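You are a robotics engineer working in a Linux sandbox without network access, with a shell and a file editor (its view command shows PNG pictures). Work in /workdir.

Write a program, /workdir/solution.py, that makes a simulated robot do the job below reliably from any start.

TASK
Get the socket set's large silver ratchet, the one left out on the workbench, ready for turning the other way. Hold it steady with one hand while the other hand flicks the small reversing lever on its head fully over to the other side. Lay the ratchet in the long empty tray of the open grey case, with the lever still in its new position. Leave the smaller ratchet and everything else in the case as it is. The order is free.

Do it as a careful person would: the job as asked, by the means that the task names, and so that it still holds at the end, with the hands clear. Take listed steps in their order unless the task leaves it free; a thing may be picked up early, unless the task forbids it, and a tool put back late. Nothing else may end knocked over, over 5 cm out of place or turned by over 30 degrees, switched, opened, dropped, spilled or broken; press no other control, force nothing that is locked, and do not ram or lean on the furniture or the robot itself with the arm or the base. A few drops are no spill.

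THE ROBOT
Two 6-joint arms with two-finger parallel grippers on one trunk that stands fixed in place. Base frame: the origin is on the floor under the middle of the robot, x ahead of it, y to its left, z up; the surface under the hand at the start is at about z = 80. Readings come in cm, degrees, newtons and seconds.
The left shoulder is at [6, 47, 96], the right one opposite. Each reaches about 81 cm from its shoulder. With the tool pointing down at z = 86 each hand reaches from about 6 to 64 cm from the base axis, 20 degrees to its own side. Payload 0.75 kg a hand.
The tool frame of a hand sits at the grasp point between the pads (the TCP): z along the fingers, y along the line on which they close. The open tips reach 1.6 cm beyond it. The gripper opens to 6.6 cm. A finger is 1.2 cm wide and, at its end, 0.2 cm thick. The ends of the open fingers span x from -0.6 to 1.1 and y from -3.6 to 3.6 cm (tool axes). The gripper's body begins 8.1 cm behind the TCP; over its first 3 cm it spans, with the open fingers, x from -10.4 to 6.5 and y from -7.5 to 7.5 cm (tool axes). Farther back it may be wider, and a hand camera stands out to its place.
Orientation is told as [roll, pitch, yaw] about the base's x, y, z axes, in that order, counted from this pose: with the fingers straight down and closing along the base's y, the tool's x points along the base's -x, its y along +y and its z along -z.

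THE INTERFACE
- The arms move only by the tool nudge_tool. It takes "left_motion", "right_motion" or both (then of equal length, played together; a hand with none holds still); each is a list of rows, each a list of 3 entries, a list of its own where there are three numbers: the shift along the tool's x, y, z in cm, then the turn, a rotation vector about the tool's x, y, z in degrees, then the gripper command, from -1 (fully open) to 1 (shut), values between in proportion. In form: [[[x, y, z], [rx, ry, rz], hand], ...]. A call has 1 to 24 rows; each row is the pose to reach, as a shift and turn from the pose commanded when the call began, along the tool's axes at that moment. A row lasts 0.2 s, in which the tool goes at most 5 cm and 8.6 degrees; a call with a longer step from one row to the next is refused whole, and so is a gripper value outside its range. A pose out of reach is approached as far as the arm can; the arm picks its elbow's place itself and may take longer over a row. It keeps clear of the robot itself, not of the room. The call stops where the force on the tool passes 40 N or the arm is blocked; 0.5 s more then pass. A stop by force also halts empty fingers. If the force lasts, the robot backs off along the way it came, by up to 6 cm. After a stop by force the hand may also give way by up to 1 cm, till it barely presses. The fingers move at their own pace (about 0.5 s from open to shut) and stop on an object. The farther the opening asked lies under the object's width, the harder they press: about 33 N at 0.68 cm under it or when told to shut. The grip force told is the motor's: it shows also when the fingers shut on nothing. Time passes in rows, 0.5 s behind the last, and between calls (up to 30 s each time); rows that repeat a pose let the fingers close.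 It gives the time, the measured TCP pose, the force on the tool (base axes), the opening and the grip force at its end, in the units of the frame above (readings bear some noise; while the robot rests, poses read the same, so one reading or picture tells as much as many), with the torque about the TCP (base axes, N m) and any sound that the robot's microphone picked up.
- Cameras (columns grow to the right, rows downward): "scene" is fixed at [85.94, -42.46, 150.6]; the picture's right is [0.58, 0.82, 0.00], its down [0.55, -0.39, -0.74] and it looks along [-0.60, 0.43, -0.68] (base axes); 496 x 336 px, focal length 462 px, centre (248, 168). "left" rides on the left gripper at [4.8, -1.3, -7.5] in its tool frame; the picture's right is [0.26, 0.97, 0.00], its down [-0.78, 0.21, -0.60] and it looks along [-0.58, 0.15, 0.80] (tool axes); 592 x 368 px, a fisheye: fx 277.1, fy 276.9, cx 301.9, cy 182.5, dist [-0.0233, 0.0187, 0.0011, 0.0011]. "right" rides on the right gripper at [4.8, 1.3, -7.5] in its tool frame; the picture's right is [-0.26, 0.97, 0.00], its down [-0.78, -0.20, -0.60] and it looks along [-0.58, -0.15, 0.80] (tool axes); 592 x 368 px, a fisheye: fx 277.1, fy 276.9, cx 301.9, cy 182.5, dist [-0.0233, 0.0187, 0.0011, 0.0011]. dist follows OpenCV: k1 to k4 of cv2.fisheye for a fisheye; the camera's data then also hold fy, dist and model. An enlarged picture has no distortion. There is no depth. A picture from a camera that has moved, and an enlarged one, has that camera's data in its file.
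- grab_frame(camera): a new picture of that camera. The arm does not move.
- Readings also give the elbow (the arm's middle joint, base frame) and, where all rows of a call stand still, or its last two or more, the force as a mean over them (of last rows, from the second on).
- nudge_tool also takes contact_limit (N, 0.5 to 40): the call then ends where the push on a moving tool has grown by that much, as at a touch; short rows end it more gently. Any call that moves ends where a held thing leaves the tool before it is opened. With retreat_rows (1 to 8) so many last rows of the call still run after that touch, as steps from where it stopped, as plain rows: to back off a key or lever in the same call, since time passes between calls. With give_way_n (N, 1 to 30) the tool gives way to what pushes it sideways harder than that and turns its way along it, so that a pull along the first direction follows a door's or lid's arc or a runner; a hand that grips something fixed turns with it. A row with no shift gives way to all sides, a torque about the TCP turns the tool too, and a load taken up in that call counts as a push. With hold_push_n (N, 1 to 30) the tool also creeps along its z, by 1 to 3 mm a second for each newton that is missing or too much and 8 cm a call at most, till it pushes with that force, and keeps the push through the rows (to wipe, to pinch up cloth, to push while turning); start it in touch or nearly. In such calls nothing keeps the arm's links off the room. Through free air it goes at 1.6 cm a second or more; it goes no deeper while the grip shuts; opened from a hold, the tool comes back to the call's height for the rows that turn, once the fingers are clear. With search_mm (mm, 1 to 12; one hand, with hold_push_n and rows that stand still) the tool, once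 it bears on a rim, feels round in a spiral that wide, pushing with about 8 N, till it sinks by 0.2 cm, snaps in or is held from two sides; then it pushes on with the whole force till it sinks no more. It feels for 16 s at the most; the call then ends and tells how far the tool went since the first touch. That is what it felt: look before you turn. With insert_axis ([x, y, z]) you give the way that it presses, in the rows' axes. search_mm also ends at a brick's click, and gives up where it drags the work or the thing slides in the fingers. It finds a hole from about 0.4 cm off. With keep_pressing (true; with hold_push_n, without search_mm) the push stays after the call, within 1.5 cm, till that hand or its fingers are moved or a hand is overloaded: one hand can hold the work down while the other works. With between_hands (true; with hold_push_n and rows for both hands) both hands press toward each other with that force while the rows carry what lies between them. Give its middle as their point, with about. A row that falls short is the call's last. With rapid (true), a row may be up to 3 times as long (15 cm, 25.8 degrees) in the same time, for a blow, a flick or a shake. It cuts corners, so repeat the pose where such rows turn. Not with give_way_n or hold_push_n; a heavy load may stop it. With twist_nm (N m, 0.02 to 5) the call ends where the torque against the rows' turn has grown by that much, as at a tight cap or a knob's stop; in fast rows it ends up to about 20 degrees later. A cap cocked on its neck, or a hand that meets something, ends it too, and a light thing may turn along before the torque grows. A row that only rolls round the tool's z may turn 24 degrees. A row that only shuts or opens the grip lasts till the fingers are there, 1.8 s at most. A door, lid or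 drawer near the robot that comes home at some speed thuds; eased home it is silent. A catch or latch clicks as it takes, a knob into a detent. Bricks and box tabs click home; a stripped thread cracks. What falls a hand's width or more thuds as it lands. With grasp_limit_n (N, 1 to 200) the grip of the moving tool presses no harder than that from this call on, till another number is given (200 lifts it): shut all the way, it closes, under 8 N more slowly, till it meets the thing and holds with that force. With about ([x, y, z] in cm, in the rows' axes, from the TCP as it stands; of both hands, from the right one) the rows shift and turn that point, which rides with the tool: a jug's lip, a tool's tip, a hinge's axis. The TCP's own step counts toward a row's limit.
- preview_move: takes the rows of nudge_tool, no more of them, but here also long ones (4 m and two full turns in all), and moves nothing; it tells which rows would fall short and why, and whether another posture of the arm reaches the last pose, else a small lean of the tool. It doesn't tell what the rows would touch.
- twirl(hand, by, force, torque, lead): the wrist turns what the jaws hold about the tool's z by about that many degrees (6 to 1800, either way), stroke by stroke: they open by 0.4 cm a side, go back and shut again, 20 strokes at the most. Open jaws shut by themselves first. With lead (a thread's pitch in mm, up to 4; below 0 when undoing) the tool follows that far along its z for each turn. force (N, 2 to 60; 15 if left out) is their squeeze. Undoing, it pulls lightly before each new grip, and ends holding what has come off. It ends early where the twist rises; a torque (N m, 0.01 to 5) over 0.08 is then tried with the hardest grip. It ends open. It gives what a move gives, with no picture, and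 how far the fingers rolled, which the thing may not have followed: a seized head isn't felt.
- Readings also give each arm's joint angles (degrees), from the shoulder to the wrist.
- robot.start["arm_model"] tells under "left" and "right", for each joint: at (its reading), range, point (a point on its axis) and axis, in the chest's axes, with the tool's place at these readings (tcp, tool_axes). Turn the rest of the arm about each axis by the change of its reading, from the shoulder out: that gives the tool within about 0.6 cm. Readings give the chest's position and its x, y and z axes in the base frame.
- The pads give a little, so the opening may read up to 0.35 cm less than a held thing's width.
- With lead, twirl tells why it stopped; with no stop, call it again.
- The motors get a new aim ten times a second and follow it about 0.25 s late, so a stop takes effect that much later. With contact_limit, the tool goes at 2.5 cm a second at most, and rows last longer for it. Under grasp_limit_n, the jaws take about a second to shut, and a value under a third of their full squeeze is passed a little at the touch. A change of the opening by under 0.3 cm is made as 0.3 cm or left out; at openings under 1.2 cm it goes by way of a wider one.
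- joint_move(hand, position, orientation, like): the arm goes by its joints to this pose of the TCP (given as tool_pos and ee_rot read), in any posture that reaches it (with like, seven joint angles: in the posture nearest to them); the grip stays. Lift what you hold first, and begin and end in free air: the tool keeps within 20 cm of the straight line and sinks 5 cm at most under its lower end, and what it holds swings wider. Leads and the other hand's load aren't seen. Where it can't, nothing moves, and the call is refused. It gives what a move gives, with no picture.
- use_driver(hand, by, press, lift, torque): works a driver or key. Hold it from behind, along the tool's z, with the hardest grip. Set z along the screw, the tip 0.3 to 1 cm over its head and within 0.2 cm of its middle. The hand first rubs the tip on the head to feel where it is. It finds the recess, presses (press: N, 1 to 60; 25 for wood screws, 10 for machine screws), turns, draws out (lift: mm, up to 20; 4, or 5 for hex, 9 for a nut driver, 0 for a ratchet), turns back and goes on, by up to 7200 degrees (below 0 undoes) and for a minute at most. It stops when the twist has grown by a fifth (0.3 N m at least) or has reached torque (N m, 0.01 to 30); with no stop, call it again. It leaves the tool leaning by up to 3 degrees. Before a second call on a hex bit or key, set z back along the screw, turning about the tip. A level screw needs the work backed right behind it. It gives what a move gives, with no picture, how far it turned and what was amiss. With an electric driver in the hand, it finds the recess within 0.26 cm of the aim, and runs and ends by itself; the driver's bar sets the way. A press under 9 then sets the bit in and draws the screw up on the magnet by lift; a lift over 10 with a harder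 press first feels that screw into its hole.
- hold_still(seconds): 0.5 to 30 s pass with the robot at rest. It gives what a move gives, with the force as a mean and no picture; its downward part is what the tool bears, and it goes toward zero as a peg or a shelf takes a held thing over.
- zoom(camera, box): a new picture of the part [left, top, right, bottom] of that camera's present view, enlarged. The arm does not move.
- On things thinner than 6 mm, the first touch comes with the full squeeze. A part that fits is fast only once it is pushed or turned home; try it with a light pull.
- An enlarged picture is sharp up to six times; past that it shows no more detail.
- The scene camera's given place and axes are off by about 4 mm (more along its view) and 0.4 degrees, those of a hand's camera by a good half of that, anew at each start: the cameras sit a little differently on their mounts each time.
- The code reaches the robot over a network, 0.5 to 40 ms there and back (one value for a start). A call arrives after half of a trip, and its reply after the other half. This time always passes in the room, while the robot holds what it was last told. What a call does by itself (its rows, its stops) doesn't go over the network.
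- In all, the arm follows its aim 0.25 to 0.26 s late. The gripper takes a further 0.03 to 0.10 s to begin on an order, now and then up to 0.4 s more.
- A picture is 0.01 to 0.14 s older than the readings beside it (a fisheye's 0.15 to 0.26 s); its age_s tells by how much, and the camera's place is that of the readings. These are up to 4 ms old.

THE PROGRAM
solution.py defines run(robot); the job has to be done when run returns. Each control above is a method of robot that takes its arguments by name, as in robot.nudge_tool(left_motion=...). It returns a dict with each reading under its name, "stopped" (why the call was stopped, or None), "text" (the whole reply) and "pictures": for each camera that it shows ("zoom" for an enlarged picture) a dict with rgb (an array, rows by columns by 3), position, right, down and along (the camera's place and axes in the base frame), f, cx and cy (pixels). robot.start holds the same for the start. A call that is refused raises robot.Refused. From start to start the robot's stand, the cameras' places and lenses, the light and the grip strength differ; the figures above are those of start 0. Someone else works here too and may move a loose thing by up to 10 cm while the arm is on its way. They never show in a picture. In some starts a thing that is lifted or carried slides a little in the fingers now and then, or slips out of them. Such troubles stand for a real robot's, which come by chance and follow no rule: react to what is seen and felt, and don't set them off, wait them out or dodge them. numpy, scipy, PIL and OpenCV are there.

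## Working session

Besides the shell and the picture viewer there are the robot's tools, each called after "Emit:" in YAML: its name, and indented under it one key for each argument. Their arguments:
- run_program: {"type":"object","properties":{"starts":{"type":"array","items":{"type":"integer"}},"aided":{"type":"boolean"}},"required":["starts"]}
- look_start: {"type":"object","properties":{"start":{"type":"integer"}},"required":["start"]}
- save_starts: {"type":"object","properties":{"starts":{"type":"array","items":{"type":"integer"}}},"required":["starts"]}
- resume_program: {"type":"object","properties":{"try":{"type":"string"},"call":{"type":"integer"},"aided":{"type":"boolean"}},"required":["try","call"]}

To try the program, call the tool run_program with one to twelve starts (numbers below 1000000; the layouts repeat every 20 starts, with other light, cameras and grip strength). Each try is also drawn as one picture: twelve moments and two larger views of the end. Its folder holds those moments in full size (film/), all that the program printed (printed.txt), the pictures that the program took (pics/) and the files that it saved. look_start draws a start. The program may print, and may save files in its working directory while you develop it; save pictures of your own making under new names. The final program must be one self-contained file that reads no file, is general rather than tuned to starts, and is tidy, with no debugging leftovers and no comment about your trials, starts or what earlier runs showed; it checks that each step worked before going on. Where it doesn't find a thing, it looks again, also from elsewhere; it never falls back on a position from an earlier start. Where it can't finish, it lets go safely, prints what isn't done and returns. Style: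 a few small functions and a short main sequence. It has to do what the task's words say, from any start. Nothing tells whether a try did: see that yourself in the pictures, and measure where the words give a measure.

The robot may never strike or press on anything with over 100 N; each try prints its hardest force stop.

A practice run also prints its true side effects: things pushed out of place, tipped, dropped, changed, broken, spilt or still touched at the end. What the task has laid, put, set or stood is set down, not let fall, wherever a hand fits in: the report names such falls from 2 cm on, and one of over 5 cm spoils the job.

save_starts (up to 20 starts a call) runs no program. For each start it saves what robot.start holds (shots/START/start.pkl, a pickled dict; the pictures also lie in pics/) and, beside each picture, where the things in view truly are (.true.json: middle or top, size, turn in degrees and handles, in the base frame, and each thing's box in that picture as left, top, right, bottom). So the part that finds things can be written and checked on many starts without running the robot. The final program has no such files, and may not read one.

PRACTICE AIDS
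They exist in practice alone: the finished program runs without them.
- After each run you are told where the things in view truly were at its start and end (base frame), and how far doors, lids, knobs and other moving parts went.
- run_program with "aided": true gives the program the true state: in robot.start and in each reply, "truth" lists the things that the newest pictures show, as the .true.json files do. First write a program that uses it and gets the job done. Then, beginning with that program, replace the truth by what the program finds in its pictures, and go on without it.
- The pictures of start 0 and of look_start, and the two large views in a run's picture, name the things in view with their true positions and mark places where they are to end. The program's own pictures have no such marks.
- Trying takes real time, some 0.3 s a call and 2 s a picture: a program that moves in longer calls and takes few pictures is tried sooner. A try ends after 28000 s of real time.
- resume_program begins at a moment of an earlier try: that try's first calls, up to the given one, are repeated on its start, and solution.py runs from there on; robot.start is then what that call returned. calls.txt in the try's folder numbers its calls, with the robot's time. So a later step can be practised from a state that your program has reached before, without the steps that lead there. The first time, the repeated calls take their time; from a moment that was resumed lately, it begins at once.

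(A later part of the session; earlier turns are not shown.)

Emit:
run_program:
  starts: [6,4]
  aided: true

```text
start 6: the program ran to its end; ended at 504 s after 427 calls; force stops 1, the hardest at 40 N; side effects: none; picture: runs/020_start6/film.png
truly, at the start (base frame, cm): large ratchet middle [44.5, -19.4, 81.3], turned -80.0 degrees; large ratchet reversing lever middle [43.3, -13.5, 82.5], turned to -24.0 degrees (shut -24.0, open 24.0); case parts tray top [66.9, -15.0, 80.8], turned -90.0 degrees; large ratchet release button middle [43.0, -11.2, 82.6], slid to -0.0 (shut 0.0, open 0.2); quarter drive socket middle [61.4, 7.0, 82.6], turned 98.0 degrees; quarter drive socket middle [62.8, 7.0, 82.6], turned -9.0 degrees; quarter drive socket middle [64.2, 7.0, 82.6], turned 36.0 degrees; bench parts drawer middle [46.7, 7.2, 67.6], slid to 0.0 (shut 0.0, open 33.0); quarter drive socket middle [65.7, 7.0, 82.6], turned -105.0 degrees; quarter drive socket middle [67.4, 7.0, 82.6], turned 90.0 degrees; flange nut middle [66.0, 13.2, 82.3], turned -90.0 degrees; wide stud washer middle [66.0, 13.2, 81.9], turned -90.0 degrees; quarter drive socket middle [69.1, 7.0, 82.6], turned 88.0 degrees; quarter drive socket middle [71.0, 7.0, 82.6], turned 89.0 degrees; quarter drive socket middle [72.9, 7.0, 82.6], turned -42.0 degrees; quarter drive socket middle [61.4, -36.8, 82.6], turned -21.0 degrees
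truly, at the end (base frame, cm): large ratchet middle [45.5, -14.5, 81.2], turned -83.0 degrees; large ratchet reversing lever middle [44.1, -8.6, 81.9], turned to -24.0 degrees (shut -24.0, open 24.0); case parts tray top [66.9, -15.0, 80.8], turned -90.0 degrees; large ratchet release button middle [43.8, -6.2, 82.1], slid to -0.0 (shut 0.0, open 0.2); large ratchet square drive middle [45.1, -6.0, 80.9], turned to 0.1 degrees (shut 0.0, open 360.0); quarter drive socket middle [61.4, -36.8, 82.6], turned -21.0 degrees; quarter drive socket middle [62.9, -36.8, 82.6], turned -173.0 degrees; bench parts drawer middle [46.7, 7.2, 67.6], slid to 0.0 (shut 0.0, open 33.0); quarter drive socket middle [64.4, -36.8, 82.6], turned 159.0 degrees; quarter drive socket middle [61.4, 7.0, 82.6], turned 98.0 degrees
truly, parts that move: large ratchet reversing lever turns from -24 (shut) to 24 (open) degrees: -24 at the start, -24 to -24 on the way, -24 at the end; large ratchet release button slides from 0 (shut) to 2 (open) mm: -0 at the start, -0 to -0 on the way, -0 at the end; bench parts drawer slides from 0 (shut) to 330 (open) mm: 0 at the start, 0 to 0 on the way, 0 at the end; large ratchet square drive turns from 0 (shut) to 360 (open) degrees: -0.6 at the start, -0.6 to 0.1 on the way, 0.1 at the end; small ratchet reversing lever turns from -24 (shut) to 24 (open) degrees: -24 at the start, -24 to -24 on the way, -24 at the end
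start [44.5, -19.4, 81.3] -80.0 3 ([0.01, -0.06, 1.0], -24.0)
trouble the ratchet has slipped out of the hand
(-23, 23) [45.0, -15.3, 81.3] -77.0 90 ([-0.97, -0.23, 0.0], -24.0)
(23, -23) [45.1, -15.0, 81.2] -80.0 46 ([-0.71, -0.15, 0.69], -24.0)
(23, -23) [44.8, -15.2, 81.3] -80.0 3 ([0.01, -0.06, 1.0], -24.0)
(-23, 23) [44.7, -14.3, 81.2] -80.0 46 ([-0.7, -0.15, 0.69], -24.0)
(-23, 23) [45.5, -14.5, 81.2] -83.0 46 ([-0.71, -0.12, 0.69], -24.0)
trouble the ratchet is not in the hand
(-38, 38) [45.5, -14.5, 81.2] -83.0 46 ([-0.71, -0.12, 0.69], -24.0)
trouble the ratchet is not in the hand
(-38, 38) [45.5, -14.5, 81.2] -83.0 46 ([-0.71, -0.12, 0.69], -24.0)
trouble the ratchet is not in the hand
(-38, 38) [45.5, -14.5, 81.2] -83.0 46 ([-0.71, -0.12, 0.69], -24.0)
trouble the ratchet is not in the hand
(-38, 38) [45.5, -14.5, 81.2] -83.0 46 ([-0.71, -0.12, 0.69], -24.0)
trouble the ratchet is not in the hand
(-38, 38) [45.5, -14.5, 81.2] -83.0 46 ([-0.71, -0.12, 0.69], -24.0)

start 4: the program ran to its end; ended at 450 s after 356 calls; force stops 3, the hardest at 40 N; side effects: none; picture: runs/020_start4/film.png
truly, at the start (base frame, cm): large ratchet middle [39.5, -9.4, 81.3], turned -80.0 degrees; large ratchet reversing lever middle [38.3, -3.5, 82.5], turned to -24.0 degrees (shut -24.0, open 24.0); case parts tray top [61.9, -5.0, 80.8], turned -90.0 degrees; large ratchet release button middle [38.0, -1.2, 82.6], slid to -0.0 (shut 0.0, open 0.2); quarter drive socket middle [56.4, -26.8, 82.6], turned -21.0 degrees; quarter drive socket middle [57.9, -26.8, 82.6], turned -173.0 degrees; quarter drive socket middle [59.4, -26.8, 82.6], turned 159.0 degrees; quarter drive socket middle [60.9, -26.8, 82.6], turned -12.0 degrees; quarter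 drive socket middle [62.5, -26.8, 82.6], turned 81.0 degrees; quarter drive socket middle [64.2, -26.8, 82.6], turned 153.0 degrees; quarter drive socket middle [66.0, -26.8, 82.6], turned 87.0 degrees; quarter drive socket middle [56.4, 17.0, 82.6], turned 98.0 degrees; quarter drive socket middle [57.8, 17.0, 82.6], turned -9.0 degrees; quarter drive socket middle [67.9, -26.8, 82.6], turned -115.0 degrees; quarter drive socket middle [59.2, 17.0, 82.6], turned 36.0 degrees; quarter drive socket middle [70.0, -26.8, 82.6], turned 6.0 degrees
truly, at the end (base frame, cm): large ratchet middle [40.5, -4.6, 81.2], turned -82.0 degrees; large ratchet reversing lever middle [39.0, 1.3, 81.9], turned to -24.0 degrees (shut -24.0, open 24.0); case parts tray top [61.9, -5.0, 80.8], turned -90.0 degrees; large ratchet release button middle [38.7, 3.7, 82.1], slid to -0.0 (shut 0.0, open 0.2); quarter drive socket middle [56.4, -26.8, 82.6], turned -21.0 degrees; quarter drive socket middle [56.4, 17.0, 82.6], turned 98.0 degrees; quarter drive socket middle [57.9, -26.8, 82.6], turned -173.0 degrees; bench parts drawer middle [41.7, 17.2, 67.6], slid to 0.0 (shut 0.0, open 33.0); quarter drive socket middle [57.8, 17.0, 82.6], turned -9.0 degrees; quarter drive socket middle [59.4, -26.8, 82.6], turned 159.0 degrees; quarter drive socket middle [59.2, 17.0, 82.6], turned 36.0 degrees; quarter drive socket middle [60.9, -26.8, 82.6], turned -12.0 degrees; flange nut middle [61.0, 23.2, 82.3], turned -90.0 degrees; wide stud washer middle [61.0, 23.2, 81.9], turned -90.0 degrees; quarter drive socket middle [60.7, 17.0, 82.6], turned -105.0 degrees; quarter drive socket middle [62.5, -26.8, 82.6], turned 81.0 degrees
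truly, parts that move: large ratchet reversing lever turns from -24 (shut) to 24 (open) degrees: -24 at the start, -24 to -24 on the way, -24 at the end; large ratchet release button slides from 0 (shut) to 2 (open) mm: -0 at the start, -0 to -0 on the way, -0 at the end; bench parts drawer slides from 0 (shut) to 330 (open) mm: 0 at the start, 0 to 0 on the way, 0 at the end; large ratchet square drive turns from 0 (shut) to 360 (open) degrees: 0.1 at the start, 0.1 to 0.1 on the way, 0.1 at the end; small ratchet reversing lever turns from -24 (shut) to 24 (open) degrees: -24 at the start, -24 to -24 on the way, -24 at the end
start [39.5, -9.4, 81.3] -80.0 3 ([0.01, -0.06, 1.0], -24.0)
trouble the ratchet has slipped out of the hand
(-23, 23) [37.6, -9.2, 81.2] -81.0 46 ([-0.71, -0.14, 0.69], -24.0)
trouble the ratchet has slipped out of the hand
(23, -23) [36.5, -9.2, 81.2] -79.0 46 ([-0.7, -0.16, 0.69], -24.0)
(23, -23) [39.2, -4.5, 81.3] -80.0 3 ([0.01, -0.06, 1.0], -24.0)
(-23, 23) [38.7, -5.4, 81.2] -80.0 46 ([-0.7, -0.16, 0.69], -24.0)
(-23, 23) [40.5, -4.6, 81.2] -82.0 46 ([-0.71, -0.13, 0.69], -24.0)
trouble the ratchet is not in the hand
(-38, 38) [40.5, -4.6, 81.2] -82.0 46 ([-0.71, -0.13, 0.69], -24.0)
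trouble the ratchet is not in the hand
(-38, 38) [40.5, -4.6, 81.2] -82.0 46 ([-0.71, -0.13, 0.69], -24.0)
trouble the right hand does not get to its place
(-38, 38) [40.5, -4.6, 81.2] -82.0 46 ([-0.71, -0.13, 0.69], -24.0)
trouble the ratchet is not in the hand
(-38, 38) [40.5, -4.6, 81.2] -82.0 46 ([-0.71, -0.13, 0.69], -24.0)
trouble the right hand does not get to its place
(-38, 38) [40.5, -4.6, 81.2] -82.0 46 ([-0.71, -0.13, 0.69], -24.0)
```

```bash
cd /workdir; grep -nE "!!|touch|TRUE ratchet|right fingers 0 |TROUBLE" runs/020_start6/notes.txt | cut -c1-170 | head -50; echo; grep -nE "!!|touch|TRUE ratchet|right fingers 0 |TROUBLE" runs/020_start4/notes.txt | cut -c1-170 | head -50
```

```text
9:  8 TRUE ratchet [44.5, -19.4, 81.3] -80.0 3 [80.0, 82.7]
46: 33 touch right True [ 44.71 -18.37  81.22] lowest 80.84
47: 35     right fingers 0 1.16 19.6 [ 44.66 -18.37  81.29] [4.4, 1.9, -0.3]
48: 37 TRUE ratchet [44.8, -19.3, 81.4] -80.0 4 [79.9, 82.8]
54: 39 TRUE ratchet [46.0, -19.4, 83.8] -78.0 4 [82.5, 85.0]
60: 42 TRUE ratchet [43.8, -15.1, 83.5] -79.0 44 [81.2, 85.8]
64: 43 !! stopped in row 2 (right hand): the held thing left the tool; the commanded pose is now the measured one []
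66: 43 transfer TROUBLE the ratchet has slipped out of the hand
77: 52 TRUE ratchet [45.0, -15.3, 81.3] -77.0 90 [79.0, 83.6]
112: 76 touch right True [ 44.51 -15.13  81.63] lowest 81.19
113: 78     right fingers 0 1.09 20.6 [ 44.45 -15.12  81.61] [7.4, 3.7, 0.0]
114: 80 TRUE ratchet [45.1, -15.3, 81.3] -77.0 87 [79.0, 83.6]
121: 83 TRUE ratchet [43.7, -14.6, 83.2] -76.0 88 [81.1, 85.4]
126: 85 TRUE ratchet [45.1, -15.2, 83.6] -80.0 41 [81.6, 85.5]
151:106 touch right True [ 45.06 -14.17  81.15] lowest 79.74
160:114 TRUE ratchet [45.1, -15.0, 81.2] -80.0 46 [79.0, 83.4]
187:135 touch right True [ 44.18 -14.75  81.6 ] lowest 81.21
188:137     right fingers 0 1.16 20.0 [ 44.21 -14.65  81.73] [5.2, 3.6, -0.5]
189:139 TRUE ratchet [44.9, -14.9, 81.2] -80.0 46 [79.0, 83.5]
196:142 TRUE ratchet [43.9, -15.0, 83.4] -76.0 46 [81.2, 85.6]
202:145 TRUE ratchet [45.1, -15.3, 83.7] -80.0 1 [82.8, 84.5]
225:164 touch right True [ 44.86 -14.29  81.51] lowest 79.74
234:172 TRUE ratchet [44.8, -15.2, 81.3] -80.0 3 [80.0, 82.7]
258:190 touch right True [ 44.93 -14.12  81.24] lowest 80.94
259:192     right fingers 0 1.12 20.0 [ 44.91 -14.14  81.37] [-12.6, -5.1, -0.5]
260:194 TRUE ratchet [45.0, -15.1, 81.3] -80.0 3 [80.0, 82.7]
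266:196 TRUE ratchet [46.1, -15.1, 83.7] -78.0 2 [82.5, 84.9]
271:198 TRUE ratchet [43.8, -15.0, 83.0] -79.0 46 [80.6, 85.4]
299:222 touch right True [ 43.95 -14.06  81.4 ] lowest 79.74
308:230 TRUE ratchet [44.7, -14.3, 81.2] -80.0 46 [79.0, 83.4]
335:251 touch right True [ 44.9  -13.3   81.24] lowest 81.12
336:253     right fingers 0 1.06 20.0 [ 44.83 -13.34  81.36] [-11.1, -4.9, -0.5]
337:255 TRUE ratchet [44.8, -14.3, 81.2] -82.0 47 [79.0, 83.4]
343:257 TRUE ratchet [45.7, -13.5, 83.4] -83.0 47 [81.4, 85.5]
348:259 TRUE ratchet [43.9, -14.8, 83.1] -79.0 94 [80.7, 85.4]
368:275 touch right True [ 43.43 -14.41  81.76] lowest 79.74
377:283 TRUE ratchet [45.5, -14.5, 81.2] -83.0 46 [79.0, 83.4]
396:296 touch right True [ 47.47 -12.43  83.16] lowest 81.11
397:298     right fingers 0 0.0 15.5 [ 47.47 -12.42  83.13] [19.8, 9.7, 1.4]
398:299 grasp TROUBLE the ratchet is not in the hand
399:299 transfer TROUBLE the ratchet is not in the hand
434:323 touch right True [ 47.53 -12.26  82.96] lowest 81.11
435:325     right fingers 0 0.0 16.2 [ 47.52 -12.26  82.97] [-17.2, -8.3, 0.9]
436:326 grasp TROUBLE the ratchet is not in the hand
437:326 transfer TROUBLE the ratchet is not in the hand
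443:332 !! stopped in row 2 (right hand): the force on the tool passed its limit at 40 N (the readings are from after the stop); the commanded pose is now the measured on
474:351 touch right True [ 47.37 -12.48  83.  ] lowest 81.17
475:353     right fingers 0 0.0 15.7 [ 47.29 -12.54  82.97] [-7.2, -4.5, 2.8]
476:354 grasp TROUBLE the ratchet is not in the hand
477:354 transfer TROUBLE the ratchet is not in the hand

9:  8 TRUE ratchet [39.5, -9.4, 81.3] -80.0 3 [80.0, 82.7]
38: 25 touch right True [39.45 -9.12 81.83] lowest 80.21
39: 27     right fingers 0 1.09 33.3 [39.42 -9.14 81.88] [-16.3, -9.6, 0.0]
40: 29 TRUE ratchet [39.3, -9.5, 81.4] -81.0 3 [80.1, 82.7]
46: 31 !! stopped in row 3 (right hand): the held thing left the tool; the commanded pose is now the measured one []
48: 31 transfer TROUBLE the ratchet has slipped out of the hand
59: 40 TRUE ratchet [37.6, -9.2, 81.2] -81.0 46 [79.0, 83.4]
91: 61 touch right True [36.93 -8.45 81.82] lowest 80.68
92: 63     right fingers 0 1.09 33.2 [36.96 -8.43 81.86] [-3.5, -2.1, 0.1]
93: 65 TRUE ratchet [37.5, -9.2, 81.2] -81.0 46 [79.0, 83.4]
98: 66 !! stopped in row 3 (right hand): the held thing left the tool; the commanded pose is now the measured one []
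100: 66 transfer TROUBLE the ratchet has slipped out of the hand
111: 75 TRUE ratchet [36.5, -9.2, 81.2] -79.0 46 [79.0, 83.4]
143: 96 touch right True [35.64 -8.32 81.84] lowest 80.67
144: 98     right fingers 0 1.12 33.0 [35.69 -8.47 81.87] [-1.2, 0.8, 0.1]
145:100 TRUE ratchet [36.2, -9.4, 81.2] -79.0 45 [79.0, 83.4]
152:103 TRUE ratchet [34.8, -9.3, 83.1] -78.0 45 [80.8, 85.3]
158:106 TRUE ratchet [39.8, -4.6, 82.8] -82.0 7 [81.2, 84.5]
170:114 touch right True [39.57 -4.24 82.09] lowest 79.08
179:122 TRUE ratchet [39.2, -4.5, 81.3] -80.0 3 [80.0, 82.7]
201:138 touch right True [39.12 -4.08 81.77] lowest 80.20
202:140     right fingers 0 1.12 32.9 [39.06 -4.12 81.76] [12.8, 8.9, -0.7]
203:142 TRUE ratchet [39.0, -4.6, 81.3] -81.0 3 [80.0, 82.7]
209:145 TRUE ratchet [39.5, -4.3, 83.5] -82.0 3 [82.2, 84.8]
214:147 TRUE ratchet [38.0, -5.5, 83.9] -79.0 44 [81.9, 85.9]
232:161 touch right True [38.21 -4.54 81.51] lowest 79.08
241:169 TRUE ratchet [38.7, -5.4, 81.2] -80.0 46 [79.0, 83.4]
265:187 touch right True [38.93 -5.23 81.8 ] lowest 80.79
266:189     right fingers 0 1.04 33.0 [38.94 -5.23 81.81] [10.8, 9.0, 0.0]
273:194 TRUE ratchet [39.3, -4.1, 82.9] -81.0 46 [80.9, 85.0]
279:197 TRUE ratchet [38.0, -5.3, 83.5] -80.0 93 [81.7, 85.3]
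300:214 touch right True [38.68 -4.27 81.77] lowest 79.08
309:222 TRUE ratchet [40.5, -4.6, 81.2] -82.0 46 [79.0, 83.4]
324:232 !! stopped in row 3 (right hand): the force on the tool passed its limit at 40 N (the readings are from after the stop); the commanded pose is now the measured on
330:236 touch right True [42.2  -4.61 83.62] lowest 80.73
331:238     right fingers 0 0.0 25.4 [42.19 -4.6  83.61] [27.4, 16.0, 8.6]
332:239 grasp TROUBLE the ratchet is not in the hand
333:239 transfer TROUBLE the ratchet is not in the hand
374:269 touch right True [41.79 -4.57 83.52] lowest 80.71
375:271     right fingers 0 0.0 26.0 [41.79 -4.57 83.52] [15.4, 11.4, 2.7]
376:272 grasp TROUBLE the ratchet is not in the hand
377:272 transfer TROUBLE the ratchet is not in the hand
383:278 !! stopped in row 1 (right hand): the force on the tool passed its limit at 40 N (the readings are from after the stop); the commanded pose is now the measured on
413:296 grasp TROUBLE the right hand does not get to its place
414:296 transfer TROUBLE the right hand does not get to its place
441:314 !! stopped in row 3 (right hand): the force on the tool passed its limit at 40 N (the readings are from after the stop); the commanded pose is now the measured on
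447:318 touch right True [42.03 -4.64 83.57] lowest 80.68
448:320     right fingers 0 0.0 25.7 [41.95 -4.66 83.6 ] [19.8, 13.4, 5.9]
449:321 grasp TROUBLE the ratchet is not in the hand
450:321 transfer TROUBLE the ratchet is not in the hand
```

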